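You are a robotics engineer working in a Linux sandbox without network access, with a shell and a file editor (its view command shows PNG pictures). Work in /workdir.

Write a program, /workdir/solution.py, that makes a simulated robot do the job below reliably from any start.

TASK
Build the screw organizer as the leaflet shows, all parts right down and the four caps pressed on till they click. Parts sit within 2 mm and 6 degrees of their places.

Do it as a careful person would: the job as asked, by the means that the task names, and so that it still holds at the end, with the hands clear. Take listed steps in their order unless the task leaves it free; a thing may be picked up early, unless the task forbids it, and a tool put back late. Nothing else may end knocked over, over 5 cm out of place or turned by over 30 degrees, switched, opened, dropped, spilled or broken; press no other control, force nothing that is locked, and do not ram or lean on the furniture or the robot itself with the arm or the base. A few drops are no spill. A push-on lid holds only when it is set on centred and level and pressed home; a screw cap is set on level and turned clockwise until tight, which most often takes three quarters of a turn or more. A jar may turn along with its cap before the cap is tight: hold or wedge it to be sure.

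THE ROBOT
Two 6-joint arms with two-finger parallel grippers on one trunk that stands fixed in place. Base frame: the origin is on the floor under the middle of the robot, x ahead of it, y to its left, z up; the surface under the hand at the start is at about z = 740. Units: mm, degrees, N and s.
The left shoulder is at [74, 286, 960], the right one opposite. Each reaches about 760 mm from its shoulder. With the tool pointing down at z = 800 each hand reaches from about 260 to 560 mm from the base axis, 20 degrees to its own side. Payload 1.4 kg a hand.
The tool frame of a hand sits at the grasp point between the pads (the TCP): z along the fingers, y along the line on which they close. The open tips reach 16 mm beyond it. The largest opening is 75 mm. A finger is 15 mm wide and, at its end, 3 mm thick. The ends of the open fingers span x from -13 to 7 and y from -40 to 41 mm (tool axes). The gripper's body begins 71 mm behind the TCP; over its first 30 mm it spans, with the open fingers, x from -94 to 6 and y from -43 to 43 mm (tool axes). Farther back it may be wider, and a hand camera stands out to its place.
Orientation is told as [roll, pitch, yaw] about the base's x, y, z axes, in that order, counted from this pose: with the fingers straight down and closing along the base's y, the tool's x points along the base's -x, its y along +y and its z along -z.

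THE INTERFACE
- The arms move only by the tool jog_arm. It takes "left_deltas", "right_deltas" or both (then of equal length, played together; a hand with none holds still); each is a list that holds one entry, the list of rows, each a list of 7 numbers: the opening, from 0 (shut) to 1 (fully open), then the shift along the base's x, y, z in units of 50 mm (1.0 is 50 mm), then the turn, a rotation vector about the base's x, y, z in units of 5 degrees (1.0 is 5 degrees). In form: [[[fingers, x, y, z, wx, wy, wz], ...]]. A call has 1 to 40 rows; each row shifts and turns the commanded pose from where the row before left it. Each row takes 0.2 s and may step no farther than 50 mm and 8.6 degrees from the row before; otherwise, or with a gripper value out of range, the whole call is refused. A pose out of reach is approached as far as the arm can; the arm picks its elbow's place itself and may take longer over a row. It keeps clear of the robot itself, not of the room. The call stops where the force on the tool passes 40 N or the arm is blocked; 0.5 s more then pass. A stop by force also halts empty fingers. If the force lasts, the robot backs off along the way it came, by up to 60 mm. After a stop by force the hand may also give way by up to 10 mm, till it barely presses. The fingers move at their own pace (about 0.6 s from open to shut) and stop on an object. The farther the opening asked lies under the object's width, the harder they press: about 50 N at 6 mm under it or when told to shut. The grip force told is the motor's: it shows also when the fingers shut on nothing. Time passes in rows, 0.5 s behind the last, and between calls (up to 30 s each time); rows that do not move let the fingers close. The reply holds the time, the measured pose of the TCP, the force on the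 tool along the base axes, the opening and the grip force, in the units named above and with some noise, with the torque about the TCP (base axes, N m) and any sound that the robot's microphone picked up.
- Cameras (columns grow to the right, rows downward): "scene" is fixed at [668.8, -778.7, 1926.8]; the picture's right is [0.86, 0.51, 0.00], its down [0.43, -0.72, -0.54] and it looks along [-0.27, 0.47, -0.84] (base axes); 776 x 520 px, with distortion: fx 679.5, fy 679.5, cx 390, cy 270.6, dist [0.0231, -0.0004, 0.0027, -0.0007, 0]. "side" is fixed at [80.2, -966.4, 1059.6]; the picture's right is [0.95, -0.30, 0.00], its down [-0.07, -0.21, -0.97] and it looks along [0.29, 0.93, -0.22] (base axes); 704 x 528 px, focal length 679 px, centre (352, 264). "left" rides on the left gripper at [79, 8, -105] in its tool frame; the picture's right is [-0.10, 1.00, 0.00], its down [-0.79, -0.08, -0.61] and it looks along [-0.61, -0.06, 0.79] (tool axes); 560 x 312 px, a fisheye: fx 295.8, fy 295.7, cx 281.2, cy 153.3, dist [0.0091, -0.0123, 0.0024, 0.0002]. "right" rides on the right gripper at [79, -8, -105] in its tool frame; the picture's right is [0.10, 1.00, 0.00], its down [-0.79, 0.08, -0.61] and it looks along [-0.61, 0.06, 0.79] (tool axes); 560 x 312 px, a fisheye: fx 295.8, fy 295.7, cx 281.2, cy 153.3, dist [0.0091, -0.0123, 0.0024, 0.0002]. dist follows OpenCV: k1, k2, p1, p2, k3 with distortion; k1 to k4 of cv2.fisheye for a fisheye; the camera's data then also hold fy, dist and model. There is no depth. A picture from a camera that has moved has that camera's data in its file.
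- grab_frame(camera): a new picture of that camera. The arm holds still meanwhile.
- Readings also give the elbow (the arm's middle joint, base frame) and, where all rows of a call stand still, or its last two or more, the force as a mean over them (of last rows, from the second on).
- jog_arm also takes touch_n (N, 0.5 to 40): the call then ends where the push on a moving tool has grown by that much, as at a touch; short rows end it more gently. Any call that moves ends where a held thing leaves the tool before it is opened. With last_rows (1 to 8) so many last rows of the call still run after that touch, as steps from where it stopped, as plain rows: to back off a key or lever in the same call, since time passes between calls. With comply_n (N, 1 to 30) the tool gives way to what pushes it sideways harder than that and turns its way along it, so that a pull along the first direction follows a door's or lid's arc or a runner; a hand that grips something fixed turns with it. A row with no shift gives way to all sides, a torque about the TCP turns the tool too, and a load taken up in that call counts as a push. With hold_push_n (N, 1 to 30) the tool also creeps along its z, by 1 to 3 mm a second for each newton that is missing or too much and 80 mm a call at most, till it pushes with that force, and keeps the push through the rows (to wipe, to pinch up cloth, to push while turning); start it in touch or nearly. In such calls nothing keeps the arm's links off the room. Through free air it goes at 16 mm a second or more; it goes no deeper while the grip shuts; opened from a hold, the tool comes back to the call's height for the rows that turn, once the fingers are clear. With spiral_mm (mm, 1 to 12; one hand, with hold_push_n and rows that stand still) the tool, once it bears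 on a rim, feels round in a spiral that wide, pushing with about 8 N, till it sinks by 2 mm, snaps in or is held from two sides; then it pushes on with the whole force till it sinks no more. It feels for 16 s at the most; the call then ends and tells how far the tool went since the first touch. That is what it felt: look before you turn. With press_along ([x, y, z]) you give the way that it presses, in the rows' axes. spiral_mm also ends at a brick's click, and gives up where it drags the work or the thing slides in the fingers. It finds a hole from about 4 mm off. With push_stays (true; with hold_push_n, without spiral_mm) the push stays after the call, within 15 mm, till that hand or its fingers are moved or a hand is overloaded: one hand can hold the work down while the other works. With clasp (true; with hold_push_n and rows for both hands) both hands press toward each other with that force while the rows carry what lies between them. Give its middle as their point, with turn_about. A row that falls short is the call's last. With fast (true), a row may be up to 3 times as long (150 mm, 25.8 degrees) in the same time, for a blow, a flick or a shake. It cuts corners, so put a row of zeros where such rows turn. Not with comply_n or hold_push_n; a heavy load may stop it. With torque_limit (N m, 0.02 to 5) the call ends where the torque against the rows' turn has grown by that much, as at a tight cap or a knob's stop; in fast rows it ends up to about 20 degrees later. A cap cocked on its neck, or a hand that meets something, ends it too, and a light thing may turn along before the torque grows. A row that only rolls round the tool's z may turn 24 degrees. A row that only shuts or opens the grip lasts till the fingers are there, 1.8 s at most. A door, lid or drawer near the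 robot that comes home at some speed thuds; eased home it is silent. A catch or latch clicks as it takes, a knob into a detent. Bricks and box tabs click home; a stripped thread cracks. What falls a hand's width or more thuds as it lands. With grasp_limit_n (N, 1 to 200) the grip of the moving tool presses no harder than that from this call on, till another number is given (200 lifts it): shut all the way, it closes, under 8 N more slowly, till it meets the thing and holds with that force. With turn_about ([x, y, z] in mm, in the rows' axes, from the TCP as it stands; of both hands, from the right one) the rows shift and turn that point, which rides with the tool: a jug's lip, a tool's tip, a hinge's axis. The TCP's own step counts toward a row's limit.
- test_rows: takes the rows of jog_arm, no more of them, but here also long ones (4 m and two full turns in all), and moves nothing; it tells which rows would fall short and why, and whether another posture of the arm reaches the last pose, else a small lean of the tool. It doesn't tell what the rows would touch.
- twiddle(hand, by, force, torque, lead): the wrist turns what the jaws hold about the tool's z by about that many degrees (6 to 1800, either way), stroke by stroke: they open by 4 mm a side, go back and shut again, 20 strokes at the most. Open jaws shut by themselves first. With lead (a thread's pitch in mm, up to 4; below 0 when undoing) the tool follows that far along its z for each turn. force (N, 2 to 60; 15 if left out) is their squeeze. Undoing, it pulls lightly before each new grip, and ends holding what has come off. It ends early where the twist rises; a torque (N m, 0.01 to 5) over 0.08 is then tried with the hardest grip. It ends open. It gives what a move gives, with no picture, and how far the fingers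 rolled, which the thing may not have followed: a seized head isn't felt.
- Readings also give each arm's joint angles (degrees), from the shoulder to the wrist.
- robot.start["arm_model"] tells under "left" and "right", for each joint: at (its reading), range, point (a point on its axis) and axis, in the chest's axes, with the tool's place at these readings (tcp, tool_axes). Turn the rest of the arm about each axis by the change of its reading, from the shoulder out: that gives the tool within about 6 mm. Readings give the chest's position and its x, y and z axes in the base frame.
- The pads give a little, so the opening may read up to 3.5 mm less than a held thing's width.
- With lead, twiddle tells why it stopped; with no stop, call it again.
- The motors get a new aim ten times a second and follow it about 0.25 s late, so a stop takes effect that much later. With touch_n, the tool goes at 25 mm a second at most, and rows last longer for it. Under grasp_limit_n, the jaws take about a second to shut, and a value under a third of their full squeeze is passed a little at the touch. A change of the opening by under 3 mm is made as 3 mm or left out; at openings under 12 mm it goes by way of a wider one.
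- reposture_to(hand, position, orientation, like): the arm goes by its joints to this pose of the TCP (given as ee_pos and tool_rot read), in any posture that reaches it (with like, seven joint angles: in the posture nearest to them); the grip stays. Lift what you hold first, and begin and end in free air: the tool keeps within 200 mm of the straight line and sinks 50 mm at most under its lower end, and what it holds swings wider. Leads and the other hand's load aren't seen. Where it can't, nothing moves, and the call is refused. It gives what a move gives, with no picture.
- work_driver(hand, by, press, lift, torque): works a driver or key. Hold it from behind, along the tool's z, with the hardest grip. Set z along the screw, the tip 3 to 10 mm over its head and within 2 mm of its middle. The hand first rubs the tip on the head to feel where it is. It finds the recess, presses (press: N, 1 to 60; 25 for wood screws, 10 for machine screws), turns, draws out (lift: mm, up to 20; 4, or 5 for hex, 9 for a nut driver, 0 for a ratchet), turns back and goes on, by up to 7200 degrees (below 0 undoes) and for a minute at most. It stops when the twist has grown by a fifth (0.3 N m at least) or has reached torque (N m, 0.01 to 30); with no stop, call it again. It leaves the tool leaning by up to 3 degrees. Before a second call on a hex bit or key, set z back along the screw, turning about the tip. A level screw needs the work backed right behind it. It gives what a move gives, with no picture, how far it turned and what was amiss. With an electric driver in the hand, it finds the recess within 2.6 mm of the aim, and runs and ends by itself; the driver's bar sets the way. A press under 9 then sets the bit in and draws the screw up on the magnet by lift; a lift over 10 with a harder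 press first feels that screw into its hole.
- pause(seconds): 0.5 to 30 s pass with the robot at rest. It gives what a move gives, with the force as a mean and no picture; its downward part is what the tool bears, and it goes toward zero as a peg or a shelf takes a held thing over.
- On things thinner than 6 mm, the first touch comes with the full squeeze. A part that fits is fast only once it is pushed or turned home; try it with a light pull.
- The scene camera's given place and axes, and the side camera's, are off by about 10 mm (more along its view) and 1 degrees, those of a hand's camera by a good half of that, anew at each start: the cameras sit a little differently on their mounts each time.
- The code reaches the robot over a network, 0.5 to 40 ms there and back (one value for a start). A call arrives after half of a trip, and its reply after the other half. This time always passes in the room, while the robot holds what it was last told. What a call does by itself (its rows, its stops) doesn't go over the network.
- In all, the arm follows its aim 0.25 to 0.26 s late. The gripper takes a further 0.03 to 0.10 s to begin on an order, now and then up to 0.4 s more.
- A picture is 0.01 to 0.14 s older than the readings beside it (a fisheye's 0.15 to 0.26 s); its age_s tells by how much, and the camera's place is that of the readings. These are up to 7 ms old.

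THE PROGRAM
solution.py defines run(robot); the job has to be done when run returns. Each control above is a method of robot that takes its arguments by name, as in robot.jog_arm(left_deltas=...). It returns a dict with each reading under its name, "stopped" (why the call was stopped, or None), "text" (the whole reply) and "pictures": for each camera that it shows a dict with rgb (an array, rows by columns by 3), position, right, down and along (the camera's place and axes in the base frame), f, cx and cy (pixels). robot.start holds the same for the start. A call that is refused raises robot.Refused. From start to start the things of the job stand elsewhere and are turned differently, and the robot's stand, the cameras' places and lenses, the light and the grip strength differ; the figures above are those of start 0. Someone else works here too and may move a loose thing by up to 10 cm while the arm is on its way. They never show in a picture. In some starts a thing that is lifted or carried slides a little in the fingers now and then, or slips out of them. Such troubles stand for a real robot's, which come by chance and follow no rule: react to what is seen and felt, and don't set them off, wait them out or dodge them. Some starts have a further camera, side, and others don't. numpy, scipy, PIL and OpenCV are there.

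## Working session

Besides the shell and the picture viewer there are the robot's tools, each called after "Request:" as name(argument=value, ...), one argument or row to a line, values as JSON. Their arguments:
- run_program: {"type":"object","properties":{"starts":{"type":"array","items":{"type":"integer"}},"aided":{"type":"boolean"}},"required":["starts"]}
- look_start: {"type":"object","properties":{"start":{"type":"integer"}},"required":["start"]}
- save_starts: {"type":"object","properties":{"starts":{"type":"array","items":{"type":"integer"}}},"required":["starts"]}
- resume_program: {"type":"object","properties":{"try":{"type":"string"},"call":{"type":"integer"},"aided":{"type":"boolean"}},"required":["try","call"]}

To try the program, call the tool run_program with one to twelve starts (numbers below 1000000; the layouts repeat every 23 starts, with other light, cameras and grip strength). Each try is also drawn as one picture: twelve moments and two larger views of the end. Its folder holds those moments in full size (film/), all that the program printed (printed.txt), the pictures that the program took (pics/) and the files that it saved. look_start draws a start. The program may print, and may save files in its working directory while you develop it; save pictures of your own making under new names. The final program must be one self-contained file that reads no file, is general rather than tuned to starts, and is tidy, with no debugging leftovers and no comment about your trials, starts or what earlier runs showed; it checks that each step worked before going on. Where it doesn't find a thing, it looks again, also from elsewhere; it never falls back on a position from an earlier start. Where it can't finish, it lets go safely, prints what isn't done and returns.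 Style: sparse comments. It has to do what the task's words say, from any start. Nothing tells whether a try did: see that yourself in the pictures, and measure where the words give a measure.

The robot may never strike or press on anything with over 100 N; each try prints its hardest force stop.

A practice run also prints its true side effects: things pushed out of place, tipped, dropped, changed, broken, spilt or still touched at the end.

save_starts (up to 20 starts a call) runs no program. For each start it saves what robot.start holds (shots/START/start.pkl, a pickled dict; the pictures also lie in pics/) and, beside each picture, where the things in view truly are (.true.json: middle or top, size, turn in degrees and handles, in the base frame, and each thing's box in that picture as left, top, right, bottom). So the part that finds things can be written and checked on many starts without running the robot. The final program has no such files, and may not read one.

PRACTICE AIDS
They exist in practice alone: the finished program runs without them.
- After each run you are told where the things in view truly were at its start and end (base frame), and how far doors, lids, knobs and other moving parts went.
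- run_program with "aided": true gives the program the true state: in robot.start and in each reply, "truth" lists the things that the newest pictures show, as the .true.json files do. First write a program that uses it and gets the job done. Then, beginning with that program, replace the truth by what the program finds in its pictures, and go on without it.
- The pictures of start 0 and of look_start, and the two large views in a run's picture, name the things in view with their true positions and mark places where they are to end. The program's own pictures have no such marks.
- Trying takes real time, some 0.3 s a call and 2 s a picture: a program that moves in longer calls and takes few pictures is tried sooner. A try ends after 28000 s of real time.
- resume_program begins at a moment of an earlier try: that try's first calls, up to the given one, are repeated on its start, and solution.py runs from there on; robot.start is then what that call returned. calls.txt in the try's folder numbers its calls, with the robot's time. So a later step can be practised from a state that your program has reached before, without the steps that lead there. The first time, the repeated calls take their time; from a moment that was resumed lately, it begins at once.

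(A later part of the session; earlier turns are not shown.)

```bash
cd /workdir && cat src/e_scene.py src/g_room.py src/h_plan.py
```

```text
# ---------------------------------------------------------------- what is where

def match_kit(view, bodies, yaws, reach):
    """Slides a drawing of the kit over the picture as laid onto the table. Gives the score and the kit's offset."""
    step, weights, start = 5, np.array([3, 2, 0.6]), view.T
    sizes = np.array([135, 435])
    best = -1, np.eye(4)
    for yaw in yaws:
        view.T = turn(Z, -yaw) @ start
        xs, ys = (np.arange(-n, n + 1, step) for n in sizes)
        material = Hits(bodies, view.eye, unit(grid(xs, ys, [20]) - view.eye)).material
        drawing = np.float32(LIT[np.where(material == UNKNOWN, TABLE, material)] * weights).reshape(len(xs), -1, 3)
        xs, ys = (np.arange(-n, n + 1, step) for n in sizes + reach)
        pixels = view.project(grid(xs, ys, [20]))
        seen = view.shows(pixels) & (Hits(view.blockers, view.eye, unit(grid(xs, ys, [20]) - view.eye)).body < 0)
        laid = np.clip(view.tint(pixels), -1.2, 1.2) * weights
        laid, seen = np.float32(laid * seen[:, None]).reshape(len(xs), -1, 3), np.float32(seen).reshape(len(xs), -1)

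        def total(a, b):
            return cv2.matchTemplate(a, np.ascontiguousarray(b), cv2.TM_CCORR)

        ones = np.ones(drawing.shape[:2], np.float32)
        n = total(seen, ones) + 1
        a = np.stack([total(np.ascontiguousarray(laid[..., c]), ones) for c in range(3)], -1)
        b = np.stack([total(seen, drawing[..., c]) for c in range(3)], -1)
        score = (total(laid, drawing) - (a * b).sum(-1) / n) / np.sqrt(
            (total((laid ** 2).sum(-1), ones) - (a * a).sum(-1) / n + 50)
            * (total(seen, (drawing ** 2).sum(-1)) - (b * b).sum(-1) / n + 50))
        i, j = np.unravel_index(score.argmax(), score.shape)
        if score[i, j] > best[0]:
            best = score[i, j], turn(Z, yaw) @ pose([i * step - reach, j * step - reach, 0])
    view.T = start
    return best


class Trouble(Exception):
    """A step did not work."""


class Scene:
    """The arms, the parts and the cameras, all placed in the kit's frame."""

    def __init__(self, robot):
        self.robot = robot
        self.arms = [Arm(robot, hand) for hand in ('left', 'right')]
        self.arms[0].other, self.arms[1].other = self.arms[::-1]
        self.parts = [Part(kind, T) for kind in ORDER for T in kind.stock or [None] * len(kind.sites)]
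        self.mounts, self.placed_at, self.slid = {}, {}, np.eye(4)

    @property
    def kit(self):
        """The kit's pose in the robot's base frame."""
        return inv(self.arms[0].model.stand)

    def bodies(self, *but):
        return KIT + [p for p in self.parts if p.T is not None and p not in but]

    def _landmarks(self):
        """What a camera is placed by, and what may hide it."""
        loose = [p for p in self.parts if p.T is not None and not (p.home or p.kind.stock and p.certain and not p.fails)]
        return self.bodies(*loose), loose

    def _grab(self, name):
        view = View(self.robot.grab_frame(camera=name)['pictures'][name])
        view.name = name
        return view

    def _put(self, view, T):
        view.T = T
        view.blockers = self.arms[0].bodies() + self.arms[1].bodies()

    def find_kit(self):
        """Finds the kit in the fixed cameras' pictures, and those cameras by the kit."""
        marks, _ = self._landmarks()
        for name in ('scene', 'side'):
            if name not in self.robot.start['pictures'] or name in self.mounts:
                continue
            view = self._grab(name)
            kit = self.arms[0].model.kit
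            self._put(view, inv(kit) @ view.told)
            score, offset = match_kit(view, marks, range(-30, 31, 5), 80 if self.mounts else 350)
            view.T = inv(offset) @ view.T
            view.tune(marks)
            L = lever(np.zeros(3), view.eye)
            cov = L @ spread(6, (1, 1, 2.5)) @ L.T + spread((10, 10, 15), 0.05)
            if fit_camera(view, view.T, cov, marks, [], (14, 6, 3, 2), 600).quality > 0.42 and score > 0.4:
                if not self.mounts:
                    self.arms[0].model.kit = self.arms[1].model.kit = kit @ offset
                self.mounts[name] = view.T
        return bool(self.mounts)

    def follow_kit(self):
        """Looks whether the kit has slid on the table, and if so tells all places anew."""
        (name, mount), (marks, loose) = next(iter(self.mounts.items())), self._landmarks()
        view, = self.shoot(name)
        L, ends = lever(np.zeros(3), view.eye), grid(span(115), span(415), [0])
        cov = L @ spread((4, 4, 0.05), (0.01, 0.01, 0.6)) @ L.T + spread(0.01, 0.001)
        fit = fit_camera(view, mount, cov, marks, loose, (6, 3, 2))
        if fit.quality < 0.55:
            view.T = mount
            start = inv(match_kit(view, marks, range(-15, 16, 3), 110)[1]) @ mount
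            fit = max(fit, fit_camera(view, start, cov * 2, marks, loose, (10, 5, 3, 2), 300), key=lambda fit: fit.score)
        d = gap(mount @ inv(fit.T), np.eye(4)) * [1, 1, 0, 0, 0, 1]
        offset = pose(d[:3], d[3:])
        note('kit', d / np.repeat([1, DEG], 3), 'q %.2f n %d' % (fit.quality, fit.count))
        if fit.quality > 0.42 and norm(move(offset, ends) - ends).max() > 2:
            note('KIT SLID')
            self.mounts = {name: inv(offset) @ T for name, T in self.mounts.items()}
            self.slid, self.placed_at = self.slid @ offset, {}
            for part in self.parts:
                if part.T is not None and lowest(part.solid, part.T) < MAT_Z / 2:
                    part.T, part.views = inv(offset) @ part.T, []
            for arm in self.arms:
                arm.model.slide(offset)
                arm.take(arm.read)

    def shoot(self, *cameras):
        """New pictures from hands or named fixed cameras, each with its camera placed."""
        views = [self._grab(getattr(camera, 'hand', camera)) for camera in cameras]
        for camera, view in zip(cameras, views):
            if isinstance(camera, Arm):
                self._place(camera, view)
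            else:
                self._put(view, self.mounts[camera])
                view.tune(self.bodies())
        return views

    def _place(self, arm, view):
        model, (marks, loose) = arm.model, self._landmarks()
        moved = abs(arm.read - self.placed_at.get(arm, np.inf)).max() > 0.01 * DEG
        view.T = arm.tool @ model.mount()
        if moved and arm.part is None:
            self._fit_fingers(arm, view)
        T, cov, J = model.predict(lambda x: model.links(arm.q, x)[3] @ model.mount(x))
        self._put(view, T)
        view.tune(marks + loose)
        doubt = view.doubt(cov)
        starts = [(T, doubt)]
        if doubt > 10:
            starts += [(inv(match_kit(view, marks, range(-6, 7, 3), 60)[1]) @ T, 8), (T, doubt / 2)]
        view.fit = max((fit_camera(view, T, cov, marks, loose, *stages_for(pixels), start) for start, pixels in starts),
                       key=lambda fit: fit.score)
        view.placed = view.fit.quality > 0.45 and view.fit.count > 20 * min(doubt, 10)
        if view.placed:
            view.T, view.cov = view.fit.T, view.fit.cov
            if moved:
                model.update(T, cov, J, view.fit)
            note('    cam', arm.hand, gap(view.T, T) / np.repeat([1, DEG], 3), 'q %.2f n %d' % (view.fit.quality, view.fit.count))
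            self.placed_at[arm] = arm.read
            arm.take(arm.read)
            view.tune(marks + loose)
        else:
            note('    cam LOST', arm.hand, 'q %.2f n %d' % (view.fit.quality, view.fit.count))
            view.T, view.cov = T, cov

    def _fit_fingers(self, arm, view):
        """Refines the camera's place on the hand by the fingers' outline."""
        T, cov, J = arm.model.predict(lambda x: view.T @ inv(arm.model.mount(x)))
        doubt = np.sqrt(np.trace(cov[:3, :3])) * 1.5
        if doubt > 0.6 and abs(arm.opening - arm.asked) < 2:
            cov = cov + spread(0.5, 0.3)
            fit = fit_bodies(lambda T: gripper(T, min(arm.asked, 74.4), FINGER_SEEN)[:2], T, cov, [view], self.bodies(),
                             *stages_for(doubt + 1))
            if fit.quality > 0.5:
                arm.model.update(T, cov, J, fit)


# ---------------------------------------------------------------- moving without touching anything

LEAFLET_X, BEAM_X, BEAM_TOP = 186, 168, 120
LEAST_BEND = 14.5 * DEG
NOBODY = np.full((1, 3), 1e4)


class Room:
    """The height of all that stands on and round the table, on a millimetre grid, widened by several margins."""

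    HALF = np.array([420, 600])

    def __init__(self, bodies, kit, slid):
        cells = np.ogrid[-self.HALF[0]:self.HALF[0] + 1, -self.HALF[1]:self.HALF[1] + 1]
        ahead, x, y = (np.float32(row[0] * cells[0] + row[1] * cells[1] + row[3]) for row in (kit[0], slid[0], slid[1]))
        leaflet = np.clip((x - LEAFLET_X) * 2, 0, 250) * (abs(y) < 250)
        height = np.float32(functools.reduce(np.maximum, [
            BEAM_TOP * (ahead < BEAM_X), leaflet, 2000 * (x > 395), 165 * (y > 475), 70 * (y < -440)]))
        for body in bodies:
            for piece in body.solid.adds:
                corners = move(body.T, piece.corners)
                cells = np.clip(np.round(corners[:, :2] + self.HALF), 0, 2 * self.HALF).astype(np.int32)
                low, high = cells.min(0), cells.max(0) + 1
                patch = np.zeros(high - low, np.float32)
                cv2.fillConvexPoly(patch, cv2.convexHull((cells - low)[:, ::-1].copy()), float(corners[:, 2].max()))
                area = height[low[0]:high[0], low[1]:high[1]]
                np.maximum(area, patch, out=area)
        self.maps = {r: cv2.dilate(height, cv2.getStructuringElement(cv2.MORPH_ELLIPSE if r < 6 else cv2.MORPH_RECT,
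                                                                     (2 * r + 1,) * 2)) for r in (2, 5, 9, 18)}

    def above(self, points, margin):
        """How far the lowest of each set of points lies above what is within a margin of it."""
        cells = np.clip(points[..., :2] + self.HALF + 0.5, 0, 2 * self.HALF).astype(np.int32)
        return (points[..., 2] - self.maps[margin][cells[..., 0], cells[..., 1]]).min(-1)


class Mover:
    """Routes and viewpoints for the arms."""

    def __init__(self, scene):
        self.scene, self.rooms = scene, {}

    def room(self, *but):
        return self.room_of([b for b in self.scene.bodies(*but) if not getattr(b, 'held', False)])

    def room_of(self, bodies):
        key = np.round([b.T for b in bodies] + [self.scene.kit / 30], 1).tobytes()
        if key not in self.rooms:
            self.rooms = {**dict(list(self.rooms.items())[-2:]), key: Room(bodies, self.scene.kit, self.scene.slid)}
        return self.rooms[key]

    @staticmethod
    def cloud(arm, q):
        """Points on the fingers with what they hold, on the hand and on the arm."""
        fingers, hand, limbs = arm.points(q, arm.gape)
        if arm.part is not None:
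            fingers = np.concatenate([fingers, move(arm.model.tool(q) @ arm.grip, arm.part.solid.skin(8))], -2)
        return fingers, hand, limbs

    def spare(self, arm, q, others=None):
        """Millimetres to spare beyond the margins for free travel, at each posture. others: the other arm's points."""
        fingers, hand, limbs = self.cloud(arm, q)
        room = self.room()
        near = np.concatenate([fingers[:, ::3], hand], 1)
        spare = np.min([room.above(fingers, 9) - 10, room.above(hand, 18) - 12, room.above(limbs, 18) - 15,
                        move(self.scene.kit, near)[..., 0].min(1) - 130], 0)
        if others is None:
            others = np.vstack(self.cloud(arm.other, arm.other.q))
        ok = spare > -20
        spare[ok] = np.minimum(spare[ok], distance(np.concatenate([near, limbs], 1)[ok], others) - 32)
        return spare

    def route(self, arm, goal):
        """Joint waypoints to a posture, or None."""
        def raised(q, mm):
            return arm.model.rough(shift(Z, mm) @ arm.model.tool(q), LEAST_BEND)

        def length(way):
            return norm(np.diff([arm.q, *way], axis=0) * [2, 2, 2, 1, 1, 0.6]).sum()

        ends = np.minimum(self.spare(arm, np.array([arm.q, goal])), 0)
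        ups = [[[]] + [[raised(q, mm)] for mm in (50, 110)] for q in (arm.q, goal)]
        middles = [[]] + [[np.r_[swing, parked(arm)[1:4], q[4:] * k]] for q in (arm.q, goal) for k in (0, 1)
                          for swing in (arm.q[0], goal[0], parked(arm)[0])]
        ways = [a + m + b + [goal] for a in ups[0] for b in ups[1] for m in middles]
        ways.sort(key=length)
        wild = (arm.q + goal) / 2 + RANDOM.normal(size=(80, 6)) * 30 * DEG
        ways += sorted([ups[0][1] * (k % 2) + [q] + ups[1][1] * (k % 2) + [goal] for k, q in enumerate(wild)], key=length)
        for way in ways:
            if len(way) > 1 and arm.chain.room(np.array(way[:-1])).min() < 2:
                continue
            path = interpolate([arm.q, *way], 1.5)
            gone = [np.r_[0, np.cumsum(abs(np.diff(p, axis=0)).max(1))] / DEG for p in (path, path[::-1])]
            least = np.minimum(np.where(gone[0] < 12, ends[0], 0), np.where(gone[1][::-1] < 12, ends[1], 0)) - 1.5
            if all((self.spare(arm, path[k::4]) > least[k::4]).all() for k in (1, 3, 0, 2) if k < len(path)):
                return way

    def go(self, arm, goal):
        """Travels to a posture; the other arm makes way if it has to."""
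        self.make_way(arm, goal[None])
        if not self.try_go(arm, goal):
            self.park(arm.other)
            if not self.try_go(arm, goal):
                raise Trouble(f'no free way for the {arm.hand} arm')

    def try_go(self, arm, goal):
        if abs(goal - arm.q).max() < 0.3 * DEG:
            return True
        way = self.route(arm, goal)
        if way is not None:
            arm.travel(way)
        return way is not None

    def park(self, arm):
        if abs(arm.q - parked(arm)).max() > 5 * DEG and not self.try_go(arm, parked(arm)):
            raise Trouble(f'no free way back for the {arm.hand} arm')

    def make_way(self, arm, q):
        """Parks the other arm if it is too near to some postures."""
        if distance(np.concatenate(self.cloud(arm, q), 1), np.vstack(self.cloud(arm.other, arm.other.q))).min() < 32:
            self.park(arm.other)

    def clear(self, arm, T, way, least=15):
        """The nearest tool pose along a way from T from which the arm may travel freely."""
        q = arm.model.rough(shift(way, np.arange(least, least + 100, 5)) @ T, LEAST_BEND)
        count = max(np.cumprod(arm.chain.room(q) > 1).sum(), 1)
        return arm.model.tool(q[np.minimum(self.spare(arm, q[:count], NOBODY), 2).argmax()])

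    def come(self, arm, T, way, least=15):
        """Travels to where a straight move to the tool pose T can begin, and gives that pose."""
        start = self.clear(arm, T, way, least)
        self.make_way(arm, arm.model.rough(nudge(T, np.outer(np.linspace(0, 1, 5), gap(start, T)))))
        self.go(arm, arm.model.solve(start))
< truncated lines 303-319 >
...arget, distances, elevations, cost, count, others=None):
        """Free postures from which the hand's camera looks at a point, cheapest first, with the camera's poses."""
        n = 6000
        up, around = RANDOM.uniform(*elevations, n) * DEG, RANDOM.uniform(0, 2 * np.pi, n)
        back = np.stack([np.cos(up) * np.cos(around), np.cos(up) * np.sin(around), np.sin(up)], 1)
        cameras = frame(RANDOM.normal(size=(n, 3)) - Z * 2 * np.cos(up)[:, None], -back,
                        target + back * RANDOM.uniform(*distances, (n, 1)))
        cameras = cameras @ pose(w=RANDOM.uniform((-19, -12, 0), (-11, 12, 0), (n, 3)) * DEG)
        q = arm.model.rough(cameras @ inv(arm.model.mount()))
        ok = arm.chain.room(q) > 6
        q, cameras = q[ok], cameras[ok]
        order = np.argsort(cost(q, cameras) + norm(q - arm.q) * 0.15)
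        found = []
        for k in range(0, min(len(order), 600), 40):
            found += list(order[k:k + 40][self.spare(arm, q[order[k:k + 40]], others) > 3])
            if len(found) >= count:
                break
        return q[found[:count]], cameras[found[:count]]


def distance(sets, others):
    """The least distance of each set of points from some others, up to 60 mm."""
    near = ((sets > others.min(0) - 60) & (sets < others.max(0) + 60)).all(-1)
    gaps = np.full(near.shape, 60.0)
    if near.any():
        gaps[near] = np.minimum(cKDTree(others).query(sets[near], distance_upper_bound=60)[0], 60)
    return gaps.min(-1)


def parked(arm):
    return np.array([arm.side * 22, 0, 92, 72, 0, 0]) * DEG


# ---------------------------------------------------------------- choosing grasps

NEVER = 1000.0
SPREAD, TIP = 16, 16
HANDOVER_COST, BACK_OFF, EARLY, RACK_LEAN = 7, 50, 42, 9

Hold = collections.namedtuple('Hold', 'arm G width')


def opened(width, lean=0):
    return np.minimum(width + SPREAD + 1.6 * abs(lean), FULL_OPEN)


def leaned(kind, T, degrees):
    """A standing panel's pose, leaning over its lower edge."""
    foot = shift(Z, kind.solid.low[2] * np.sign(T[2, 2]))
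    return T @ foot @ turn(X, degrees) @ inv(foot)


def hand_costs(arm, tools, widths, openings, room, lift):
    """What it costs an arm to come to each tool pose from above, to shut on a width and to leave by a lift."""
    cost = np.full(len(tools), NEVER)
    i = np.flatnonzero((abs(tools[:, 2, 1]) < 0.42) & (tools[:, 2, 2] < 0.05) & (tools[:, 2, 3] > 5))
    if not len(i):
        return cost
    q, raised = arm.model.rough(tools[i]), arm.model.rough(shift(Z, lift) @ tools[i], LEAST_BEND)
    free = np.minimum(arm.chain.room(q), arm.chain.room(raised))
    usable = np.flatnonzero((free > 2) & (abs(q - raised).max(1) < 60 * DEG))
    for k in (usable[n:n + 300] for n in range(0, len(usable), 300)):
        fingers, hand, limbs = arm.points(q[k], openings[i[k]])
        fingers = np.concatenate([fingers, move(tools[i[k]], finger_points(widths[i[k]]))], 1)
        tight, loose = room.above(fingers, 2), room.above(fingers, 5)
        body = np.min([room.above(hand, 5), room.above(limbs, 18) - 10], 0)
        price = (8 / free[k] + 1.5 * np.exp(-np.maximum(tight, 0) / 2) + 0.6 * np.exp(-np.maximum(loose, 0) / 3)
                 + 2 * np.exp(-np.maximum(body, 0) / 5) + np.exp(-np.maximum(room.above(hand, 18), 0) / 10)
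                 + 0.8 * (1 + tools[i[k], 2, 2]) + 12 * tools[i[k], 2, 1] ** 2)
        cost[i[k]] = np.where((tight > 0.5) & (body > 3), price, NEVER)
    return cost


class Reach:
    """What each grasp costs one arm with the part at T, or in whichever stance suits that grasp best.

    A stance is a height and a lean, for panels that the arm does not get to otherwise.
    """

    def __init__(self, arm, kind, T, room, top, stances, G, widths):
        costs, poses, least, widths = [], [], NEVER, np.tile(widths, len(kind.twins))
        for height, lean in stances:
            extra = 0.7 * abs(lean) + 2.5 * max(abs(lean) - RACK_LEAN, 0) + 3 * (height > 0)
            poses.append(leaned(kind, shift(Z, height) @ T, lean) @ kind.twins)
            costs.append(np.full((len(kind.twins), len(G)), NEVER))
            if extra < least - 0.5:
                costs[-1].flat = extra + hand_costs(arm, products(poses[-1], G), widths, opened(widths, lean), room, top - height)
                least = min(least, costs[-1].min() + 1)
        best = np.concatenate(costs).argmin(0)
        self.cost, self.poses = np.concatenate(costs).min(0), np.concatenate(poses)[best]
        self.stances, self.twins = np.array(stances)[best // len(kind.twins)], kind.twins[best % len(kind.twins)]


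def leans(height, *degrees):
    return [(height, s * d) for d in degrees for s in SIGNS[not d:]]


def hand_points(width, step):
    """Points on a hand whose fingers are anywhere between holding a width and letting it go."""
    return np.vstack([FINGER[s].skin(step) + s * w / 2 * Y for s in SIGNS for w in (width, opened(width))]
                     + [PALM.skin(3 * step)])


def room_for_both(A, B, a_widths, b_widths):
    """Millimetres between two hands that hold one part by the grasps A and B, as either comes and goes."""
    gaps, between = np.full(len(A), 12.0), inv(A) @ B
    for a, b in set(zip(a_widths, b_widths)):
        tree, i = cKDTree(hand_points(a, 2.5)), np.flatnonzero((a_widths == a) & (b_widths == b))
        for step, own, other in [(16, 0, 0), (5, 0, 0)] + [(7, *pair) for d in (12, 28) for pair in ((0, d), (d, 0))]:
            i = i[gaps[i] > 2]
            points = move(shift(Z, own) @ between[i] @ shift(Z, -other), hand_points(b, step))
            gaps[i] = np.minimum(gaps[i], tree.query(points, distance_upper_bound=12)[0].min(1, initial=12))
    return gaps


class Planner:
    """Which part goes to which site, by which hands and grasps."""

    def __init__(self, scene, mover):
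        self.scene, self.mover = scene, mover

    def picks(self, part, room):
        standing = part.kind.stock and abs(part.T[2, 2]) > 0.9
        stances = leans(0, 0, 3, 6, RACK_LEAN, 11, 14) if standing else leans(0, 0)
        return {arm: Reach(arm, part.kind, part.T, room, 20, stances, *part.kind.grasps[:2]) for arm in self.scene.arms}

    @staticmethod
    def place(arm, kind, site, room, *grasps):
        stances = leans(0, 0, 2, 4) if kind.stock else leans(0, 0)
        if kind in WALLS:
            stances += leans(EARLY, 0, 3, 5, 7, 9)
        return Reach(arm, kind, site, room, kind.rims[0] + 8, stances, *(grasps or kind.grasps[:2]))

    def places(self, kind, site, room):
        return {arm: self.place(arm, kind, site, room) for arm in self.scene.arms}

    @staticmethod
    def _estimate(kind, picks, places):
        weak = kind.grasps[2]
        direct = min((picks[arm].cost + places[arm].cost + weak).min() for arm in picks)
        relayed = min((picks[a].cost + weak).min() + (places[b].cost + weak).min() + HANDOVER_COST * (1 + (a is b))
                      for a in picks for b in places)
        return min(direct, relayed, 100.0)

    def jobs(self, kind, parts, sites):
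        """Pairs of part and site, the one to do first at the front."""
        now, bare = [self.picks(part, self.mover.room(part)) for part in parts], self.mover.room(*parts)
        later = [picks if cheapest(picks) < 6 else self.picks(part, bare) for part, picks in zip(parts, now)]
        places = [self.places(kind, site, bare) for site in sites]
        cost, waiting = (np.array([[self._estimate(kind, a, b) for b in places] for a in picks]) for picks in (later, now))
        cost += 0.2 * RANDOM.random(cost.shape)
        pairs = sorted(zip(*linear_sum_assignment(cost)),
                       key=lambda p: waiting[p] - cost[p] + 3 * parts[p[0]].fails - np.sign(sites[p[1]][0, 3]))
        note('costs', kind.name, cost.round(1).tolist(), np.array(pairs).tolist())
        return [(parts[i], sites[j]) for i, j in pairs]

    def holds(self, part, site):
        """The holds by which a part gets to a site, one after the other, with its pose for the first."""
        kind, room = part.kind, self.mover.room(part)
        G, widths, weak = kind.grasps
        picks, places, options = None if part.held else self.picks(part, room), self.places(kind, site, room), []
        for arm in self.scene.arms:
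            if arm.part is part:
                start = inv(squared(arm.grip, arm.planned))[None], np.array([arm.width]), np.zeros(1), part.T[None]
                direct = self.place(arm, kind, site, room, *start[:2]).cost - 5 + 8 * arm.misses
            elif part.held:
                continue
            else:
                start = G, widths, picks[arm].cost + weak + 0.5 * part.fails * RANDOM.random(len(G)), picks[arm].poses
                direct = start[2] + places[arm].cost
            k = direct.argmin()
            options.append((direct[k], [Hold(arm, start[0][k], start[1][k])], start[3][k]))
            for arms in ([arm, arm.other], [arm, arm.other, arm]):
                least = start[2].min() + (places[arms[-1]].cost + weak).min() + HANDOVER_COST * (len(arms) - 1)
                if least < min(min(option[0] for option in options), NEVER / 2):
                    options += self._relay(kind, arms, start, places[arms[-1]].cost)
        cost, holds, T = min(options, key=lambda option: option[0])
        if cost > NEVER / 2:
            raise Trouble(f'no grasp takes the {kind.name} to its place')
        note('holds', kind.name, '%.1f' % cost, [(h.arm.hand, h.G[:3, 3].round().tolist(), h.G[:3, 2].round(2).tolist()) for h in holds])
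        return holds, T

    def _relay(self, kind, arms, start, end_costs, n=2500):
        def draw(G, widths, costs):
            odds = np.exp(-(costs - costs.min()) / 1.5)
            k = RANDOM.choice(len(G), n, p=odds / odds.sum())
            return k, G[k], widths[k], costs[k]

        G, widths, weak = kind.grasps
        first, *stages = [draw(*start[:3])] + [draw(G, widths, weak)] * (len(arms) - 2) + [draw(G, widths, weak + end_costs)]
        grasps = [first[1]] + [kind.twins[RANDOM.integers(len(kind.twins), size=n)] @ stage[1] for stage in stages]
        _, _, widths, costs = zip(first, *stages)
        cost = sum(costs) + HANDOVER_COST * len(stages)
        for k in range(len(stages)):
            i = np.flatnonzero(cost < NEVER)
            gaps = room_for_both(grasps[k][i], grasps[k + 1][i], widths[k][i], widths[k + 1][i])
            cost[i] += np.where(gaps > 3, 8 / gaps.clip(1), NEVER)
        for i in np.argsort(cost)[:40]:
            holds = [Hold(arm, G[i], width[i]) for arm, G, width in zip(arms, grasps, widths)]
            if cost[i] < NEVER and all(self.meetings(kind, *pair, 1) for pair in zip(holds, holds[1:])):
                return [(cost[i], holds, start[3][first[0][i]])]
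        return []

    def meetings(self, kind, giver, taker, count, n=4000):
        """Poses in the air in which one hand can pass a part to the other, the best first."""
        spots = move(inv(self.scene.kit), RANDOM.uniform((300, -130, 870), (500, 130, 1080), (n, 3)))
        T = pose(spots, Rotation.from_quat(RANDOM.normal(size=(n, 4))).as_rotvec())
        ends = [(hold, back) for back in (0, BACK_OFF) for hold in (giver, taker)]
        for hold, back in ends:
            T = T[hold.arm.chain.room(hold.arm.model.rough(T @ hold.G @ shift(Z, -back))) > 5]
            if not len(T):
                return []
        q = [hold.arm.model.rough(T @ hold.G @ shift(Z, -back)) for hold, back in ends]
        free = np.min([hold.arm.chain.room(angles) for (hold, _), angles in zip(ends, q)], 0)
        cost = 15 / free + T[:, 2, 3] / 150 + sum((T @ hold.G @ hold.arm.model.mount())[:, 2, 2] for hold in (giver, taker))
        found, room = [], self.mover.room()
        for k in np.argsort(cost)[:40]:
            clouds = [hold.arm.points(angles[k], opened(hold.width)) for (hold, _), angles in zip(ends, q)]
            points = np.vstack([np.vstack(cloud) for cloud in clouds] + [move(T[k], kind.solid.skin(8))])
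            if (room.above(points, 18) > 20 and move(self.scene.kit, np.vstack([c[1] for c in clouds]))[:, 0].min() > 135
                    and min(distance(clouds[a][2][None], np.vstack(clouds[1 - a]))[0] for a in (0, 1)) > 35
                    and distance(clouds[0][1][None], clouds[1][1])[0] > 20):
                found.append(T[k])
                if len(found) == count:
                    break
        return found

    def poke(self, part, spot, depth):
        """An arm and a tool pose that set the shut fingertips on a spot on top of a part, which may sink by a depth."""
        ways = unit(grid(*[np.linspace(-0.9, 0.9, 13)] * 2, [-1]))
        tools = products(frame(Y, ways, spot - (TIP - 1) * ways), turn(Z, np.arange(0, 360, 30)))
        across = abs(tools[:, :3, 1] @ part.T[:3, 1]) * bool(part.kind.stock)
        options, shut = [], np.zeros(len(tools))
        for arm in self.scene.arms:
            cost = hand_costs(arm, shift(Z, -depth) @ tools, shut, shut, self.mover.room(part), depth + 20)
            cost += 2 * across + 6 * (1 + tools[:, 2, 2])
            options.append((cost.min(), arm, tools[cost.argmin()]))
        cost, arm, tool = min(options, key=lambda option: option[0])
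        if cost > NEVER / 2:
            raise Trouble(f'no finger gets to the top of the {part.kind.name}')
        return arm, tool

    def resting_place(self, arm, n=1500):
        """A tool pose that sets the part in the hand onto a free, low spot."""
        part, room, widths = arm.part, self.mover.room(), np.full(n, arm.width)
        T = turn(Z, RANDOM.uniform(0, 360, n)) @ levelled(part.T, 90)
        T[:, :2, 3] = RANDOM.uniform((-180, -400), (150, 400), (n, 2))
        T[:, 2, 3] -= room.above(move(T, part.solid.skin(8)), 18)
        tools = T @ inv(arm.grip)
        return tools[np.argmin(hand_costs(arm, tools, widths, opened(widths), room, 20) + T[:, 2, 3] / 2)]

    def walled_in(self):
        """A cap that is within easy reach now, but would not be once the organizer stands."""
        caps = [part for part in self.scene.parts if part.kind is CAP and part.site is None]
        built = KIT + [Body(kind.solid, site) for kind in ORDER for site in kind.sites]
        for cap in caps:
            if cap.T is not None and abs(cap.T[1, 3] + HOLDER_Y) + abs(cap.T[2, 3] - CAP_HOLDER[0][2, 3]) > 8 and cap.fails < 3:
                later = cheapest(self.picks(cap, self.mover.room_of(built)))
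                if later > 6 and cheapest(self.picks(cap, self.mover.room(cap))) < min(later - 2, 20):
                    return cap

    def free_hole(self, cap):
        """The hole of the cap holder that is best to put a cap in for later."""
        room = self.mover.room(cap)
        return min(CAP_HOLDER, key=lambda hole: cheapest(self.places(CAP, hole, room))
                   - NEVER * min(room.above(move(hole, CAP.solid.adds[0].corners), 2) + 1, 0))


def cheapest(reaches):
    return min(reach.cost.min() for reach in reaches.values())
```

```bash
cd /workdir && cat src/j_look.py src/k_handle.py
```

```text
# ---------------------------------------------------------------- looking round

class Looker:
    """Takes the hand cameras to where they see what is not yet known well enough."""

    SPOTS = grid(np.arange(-190, 191, 31.6), np.arange(-420, 421, 30), [25])

    def __init__(self, scene, mover):
        self.scene, self.mover = scene, mover

    def _clear(self, arm, cameras, points):
        """For each camera pose, how well it shows each point: 0 if out of view or behind the hand."""
        lens = arm.lens
        pixels = grid(*[np.arange(4, n, 8) for n in lens.size[::-1]])[:, ::-1]
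        lens.T = shift(Z, 1000) @ arm.model.mount()
        mask = Hits(gripper(shift(Z, 1000), arm.opening, FINGER_SEEN), lens.eye, lens.rays(pixels)).body < 0
        mask = cv2.erode(np.float32(mask).reshape(-1, len(range(4, lens.size[0], 8))), np.ones((3, 3)))
        pixels = lens.project(points, cameras)
        sharp = np.minimum(300 / norm(points - cameras[:, None, :3, 3]), 1.1) ** 2
        return sample(mask, pixels / 8 - 0.5) * lens.shows(pixels, 15) * sharp

    def _shown(self, arm, cameras):
        shown = self._clear(arm, cameras, self.SPOTS)
        for row, eye in zip(shown, cameras[:, :3, 3]):
            row *= Hits(self.scene.bodies(), eye, unit(self.SPOTS - eye)).depth > norm(self.SPOTS - eye) - 15
        return shown

    def sweep(self, arm, need, count):
        """Pictures that cover the arm's side of the table; need tells how much each spot still wants one."""
        views, own = [], np.clip(self.SPOTS[:, 1] * arm.side / 100 + 0.8, 0.1, 1)
        for _ in range(count):
            want = need * own
            options = [self.mover.vantages(arm, self.SPOTS[k], (230, 400), (40, 90), lambda q, cameras: RANDOM.random(len(q)), 10)
                       for k in RANDOM.choice(len(want), 5, p=want ** 2 / (want @ want))]
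            q, cameras = (np.concatenate(column) for column in zip(*options))
            if not len(q):
                continue
            shown = self._shown(arm, cameras)
            kit = self._clear(arm, cameras, grid((-100, 0, 100), np.arange(-350, 351, 70), [20])).sum(1)
            k = np.argmax(shown @ want * np.minimum(kit / 8, 1) / (4 + norm(q - arm.q)))
            self.mover.go(arm, q[k])
            view, = self.scene.shoot(arm)
            note('sweep', arm.hand, q[k] / DEG, 'err', (arm.q - q[k]) / DEG, 'q %.2f n %d' % (view.fit.quality, view.fit.count), view.placed)
            if view.placed:
                views.append(view)
                need *= 1 - 0.6 * shown[k]
                arm.asked = 0
        return views

    def find_missing(self, count=3):
        """Sweeps the table until every part is found."""
        scene, views, need = self.scene, [], np.ones(len(self.SPOTS))
        for _ in range(4):
            for arm in scene.arms:
                if arm.part is None:
                    views += self.sweep(arm, need, count)
                    self.mover.park(arm)
            views += scene.shoot(*scene.mounts)
            for material in (WALNUT, CHERRY, PINE):
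                missing = [part for part in scene.parts if part.T is None and part.kind.material == material]
                if missing:
                    search(scene, views, missing, self.mover.room())
            for part in scene.parts:
                if part.T is not None and not part.certain:
                    self.inspect(part)
            if all(part.T is not None for part in scene.parts):
                return
            count = 2

    def close_up(self, part, earlier):
        """A picture of a part from nearby and from a new side, by whichever free hand gets the better one."""
        spot, options = move(part.T, part.solid.centre), []
        points = move(part.T, part.solid.patches(30)[0])
        sides = unit(np.array([view.eye for view in earlier if view.fisheye] + [spot + Z]) - spot)

        def cost(q, cameras):
            to = cameras[:, :3, 3] - spot
            return norm(to) / 120 + 2 * (unit(to) @ sides.T).max(1) ** 3

        for arm in self.scene.arms:
            if arm.part is None:
                q, cameras = self.mover.vantages(arm, spot, (170 + part.solid.radius / 2, 380), (25, 75), cost, 25,
                                                 np.vstack(self.mover.cloud(arm.other, parked(arm.other))))
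                for posture, price, eye in zip(q, cost(q, cameras), cameras[:, :3, 3]):
                    hits = Hits(self.scene.bodies(part), eye, unit(points - eye))
                    options.append((price + 4 * np.mean(hits.depth < norm(points - eye) - 2), arm, posture))
        if not options:
            return []
        _, arm, posture = min(options, key=lambda option: option[0])
        self.mover.go(arm, posture)
        return [view for view in self.scene.shoot(arm) if view.placed]

    def inspect(self, part):
        """Looks closer until it is clear how a part lies; forgets it if it is not there."""
        fresh = []
        for _ in range(4):
            fresh += self.close_up(part, fresh + part.views[:1])
            if not fresh:
                continue
            views, others, kind = seeing(fresh + part.views, part.kind, part.T), self.scene.bodies(part), part.kind
            evidence = Evidence(views, others, kind.material)
            T, _ = climb(lambda poses: evidence.over(kind.solid, poses), guesses(kind, part.T[:3, 3], 8), 4, 12)
            fit = max((identify(kind, U, views, others, self.mover.room(part)) for U in (part.T, T)), key=lambda fit: fit.score)
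            part.settle(fit, views)
            note('inspect', kind.name, fit.T[:3, 3], 'q %.2f n %d lead %.0f' % (fit.quality, fit.count, fit.lead))
            if part.certain:
                return
        if not fresh or fit.quality < 0.4:
            part.T = None


# ---------------------------------------------------------------- taking, passing and letting go

GIVE = 4


def upward(tool):
    """The most upward way in the plane of the pads."""
    return unit(Z - tool[:3, 1] * tool[2, 1])


def squared(grip, planned):
    """A part's pose in the tool frame as the pads allow it: slid and turned between them, but not leaning."""
    return nudge(np.eye(4), gap(grip @ inv(planned), np.eye(4)) * [1, 0, 1, 0, 1, 0]) @ planned


def refit(solid, T, pivot, cov, views, others, tries=1):
    """Fits a part whose doubt is told about a pivot pose, with a wider doubt if the first fit is poor."""
    local, best = inv(pivot) @ T, None
    near = min(norm(T[:3, 3] - view.eye) / view.f[0] for view in views)
    for scale in 9 ** np.arange(tries):
        mm = np.sqrt(scale * (np.diag(cov)[:3].max() + np.diag(cov)[3:].max() * solid.radius ** 2))
        fit = fit_bodies(lambda U: [Body(solid, U @ local)], pivot, cov * scale, views, others, *stages_for(0.7 * mm / near))
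        fit.T = fit.T @ local
        if best is None or fit.score > best.score + 0.05 * best.count:
            best = fit
        if best.quality > 0.6:
            break
    return best


class Handler:
    """Picks parts up, passes them from hand to hand and lets them go."""

    def __init__(self, scene, mover):
        self.scene, self.mover = scene, mover

    def sight(self, arm, part, mm, degrees):
        """Refines a resting part's pose by the hand's own camera."""
        views, lean = self.scene.shoot(arm), 0.6 if levelled(part.T, 5) is not None else degrees
        fit = refit(part.solid, part.T, part.T, spread((mm, mm, 0.5), (lean, lean, degrees)), views, self.scene.bodies(part), 2)
        note('  sight', gap(fit.T, part.T) / np.repeat([1, DEG], 3), 'q %.2f n %d' % (fit.quality, fit.count))
        if fit.quality > 0.45:
            part.T = fit.T
        elif fit.count > 20:
            part.certain = False
            raise Trouble(f'the {part.kind.name} is not where it was')

    def regrip(self, arm, views, mm, degrees):
        """Refines how the part lies between the pads; it may also have swung round between them."""
        part, others = arm.part, self.scene.bodies(arm.part)
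        T, cov = arm.tool @ squared(arm.grip, arm.planned), spread((mm, 0.4, mm), (0.5, degrees, 0.5), arm.tool)
        fit = refit(part.solid, T, arm.tool, cov, views, others, 3)
        for angle in (-15, 15, -30, 30) * bool(fit.quality < 0.55):
            swung = refit(part.solid, nudge(T, np.r_[0, 0, 0, arm.tool[:3, 1] * angle * DEG]), arm.tool, 4 * cov, views, others, 2)
            fit = swung if swung.score > fit.score + 0.1 * fit.count else fit
        note('  regrip', gap(inv(arm.tool) @ fit.T, arm.grip) / np.repeat([1, DEG], 3), 'q %.2f n %d' % (fit.quality, fit.count), 'grip', gap(inv(arm.tool) @ fit.T, arm.planned) / np.repeat([1, DEG], 3))
        if fit.quality > 0.4:
            arm.grip, part.T = inv(arm.tool) @ fit.T, fit.T

    def close(self, hold, part, seen):
        """Shuts the fingers on a part seen at a pose; the pads square it up."""
        arm, planned = hold.arm, inv(hold.G)
        grip = squared(inv(arm.tool) @ seen, planned)
        arm.set_fingers(0)
        note('  closed', arm.opening, hold.width, gap(grip, planned) / np.repeat([1, DEG], 3))
        if not hold.width - GIVE < arm.opening < hold.width + 2:
            arm.set_fingers(opened(hold.width))
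            part.certain = False
            raise Trouble(f'the fingers did not close on the {part.kind.name}')
        arm.part, arm.grip, arm.width, arm.planned, arm.misses, part.held = part, grip, hold.width, planned, 0, True
        arm.take(arm.read)

    def pick(self, hold, part, T):
        """Takes a part by a grasp told for its pose T, which may be a twin of its own or lean a little."""
        arm, before = hold.arm, part.T
        local, up = inv(part.T) @ T, upward(T @ hold.G)
        arm.asked = opened(hold.width, apart(local, part.kind.twins)[1].min())
        above = inv(part.T) @ self.mover.come(arm, T @ hold.G, up, 30)
        self.sight(arm, part, 2, 3)
        if norm(move(part.T, part.solid.corners) - move(before, part.solid.corners)).max() > 9:
            raise Trouble(f'the {part.kind.name} has shifted')
        part.certain = False
        arm.reach(part.T @ above, within=3)
        arm.reach(shift(up, 10) @ part.T @ local @ hold.G, within=3)
        self.sight(arm, part, 0.7, 1.5)
        arm.reach(part.T @ local @ hold.G, 25)
        self.close(hold, part, part.T @ local)
        self.draw_out(arm, up)
        self.regrip(arm, self.scene.shoot(arm), 1, 2)

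    def draw_out(self, arm, up):
        """Lifts a part off its place, with a light pull if it sticks."""
        start, goal = arm.tool, self.mover.clear(arm, arm.tool, up, 20)
        for pull in (5, 9, None):
            if arm.line(goal, 60) or gap(arm.tool, start)[:3] @ up > 16:
                return
            note('  STICKS', gap(arm.tool, start)[:3], arm.force)
            if pull:
                arm.press(pull * up, arm.tool[:3, 3])
        self.open(arm)
        raise Trouble('a part does not come off its place')

    def hand_over(self, giver, taker, meetings):
        a, b, part = giver.arm, taker.arm, giver.arm.part
        b.asked = opened(taker.width)
        self.mover.park(b)
        for T in meetings:
            if self.mover.try_go(a, a.model.solve(T @ giver.G)):
                self.mover.approach(b, part.T @ taker.G @ shift(Z, -BACK_OFF))
                break
        else:
            raise Trouble('no way to a place where the hands can meet')
        fingers = gripper(inv(a.grip), a.opening, FINGER_SEEN)[:2]
        off = np.eye(4)
        for back, mm, degrees in ((18, 2.5, 1.5), (0, 0.8, 0.7)):
            view, = self.scene.shoot(b)
            view.blockers = b.bodies()
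            seen = off @ part.T
            fit = refit(part.solid, seen, seen, spread(mm, degrees), [view], [Body(f.solid, seen @ f.T) for f in fingers], 2)
            note('  meet', gap(fit.T, seen) / np.repeat([1, DEG], 3), 'q %.2f n %d' % (fit.quality, fit.count))
            if fit.quality > 0.4:
                off = fit.T @ inv(part.T)
            b.reach(off @ part.T @ taker.G @ shift(Z, -back), 30)
        self.close(taker, part, off @ part.T)
        self.open(a)
        part.held = True
        a.line(a.tool @ shift(Z, -BACK_OFF))
        self.regrip(b, self.scene.shoot(b), 1, 2)

    def open(self, arm):
        arm.rest()
        arm.part.held, arm.part.certain, arm.part = False, False, None
        arm.set_fingers(opened(arm.width))

    def put_down(self, arm, tool):
        self.mover.come(arm, tool, Z)
        arm.line(tool, 25, False)
        self.open(arm)
        self.mover.leave(arm, Z)

    def bear_down(self, arm, part, point, forces):
        """Presses harder step by step, until a part clicks or the hand begins to slide off."""
        start, clicks = move(inv(arm.tool), point), arm.clicks
        for force in forces:
            arm.press(-force * Z, move(arm.tool, start))
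            note(' BEAR', force, move(arm.tool, start) - point, arm.force, arm.clicks > clicks)
            if arm.clicks > clicks or norm((move(arm.tool, start) - point)[:2]) > 4:
                break
        arm.rest(3)
        part.clicked |= arm.clicks > clicks

    def push(self, arm, tool, part, depth, force):
        """Pushes a part down with the shut fingertips. Gives a picture of it afterwards."""
        arm.asked = 0
        self.mover.come(arm, tool, Z, 20)
        self.scene.shoot(arm)
        arm.reach(shift(Z, 5) @ tool, 30)
        arm.line(shift(Z, -depth - 1) @ tool, 25, False)
        self.bear_down(arm, part, move(arm.tool, TIP * Z), np.linspace(4, force, int(force / 6) + 1))
        self.mover.leave(arm, Z)
        return self.scene.shoot(arm)
```

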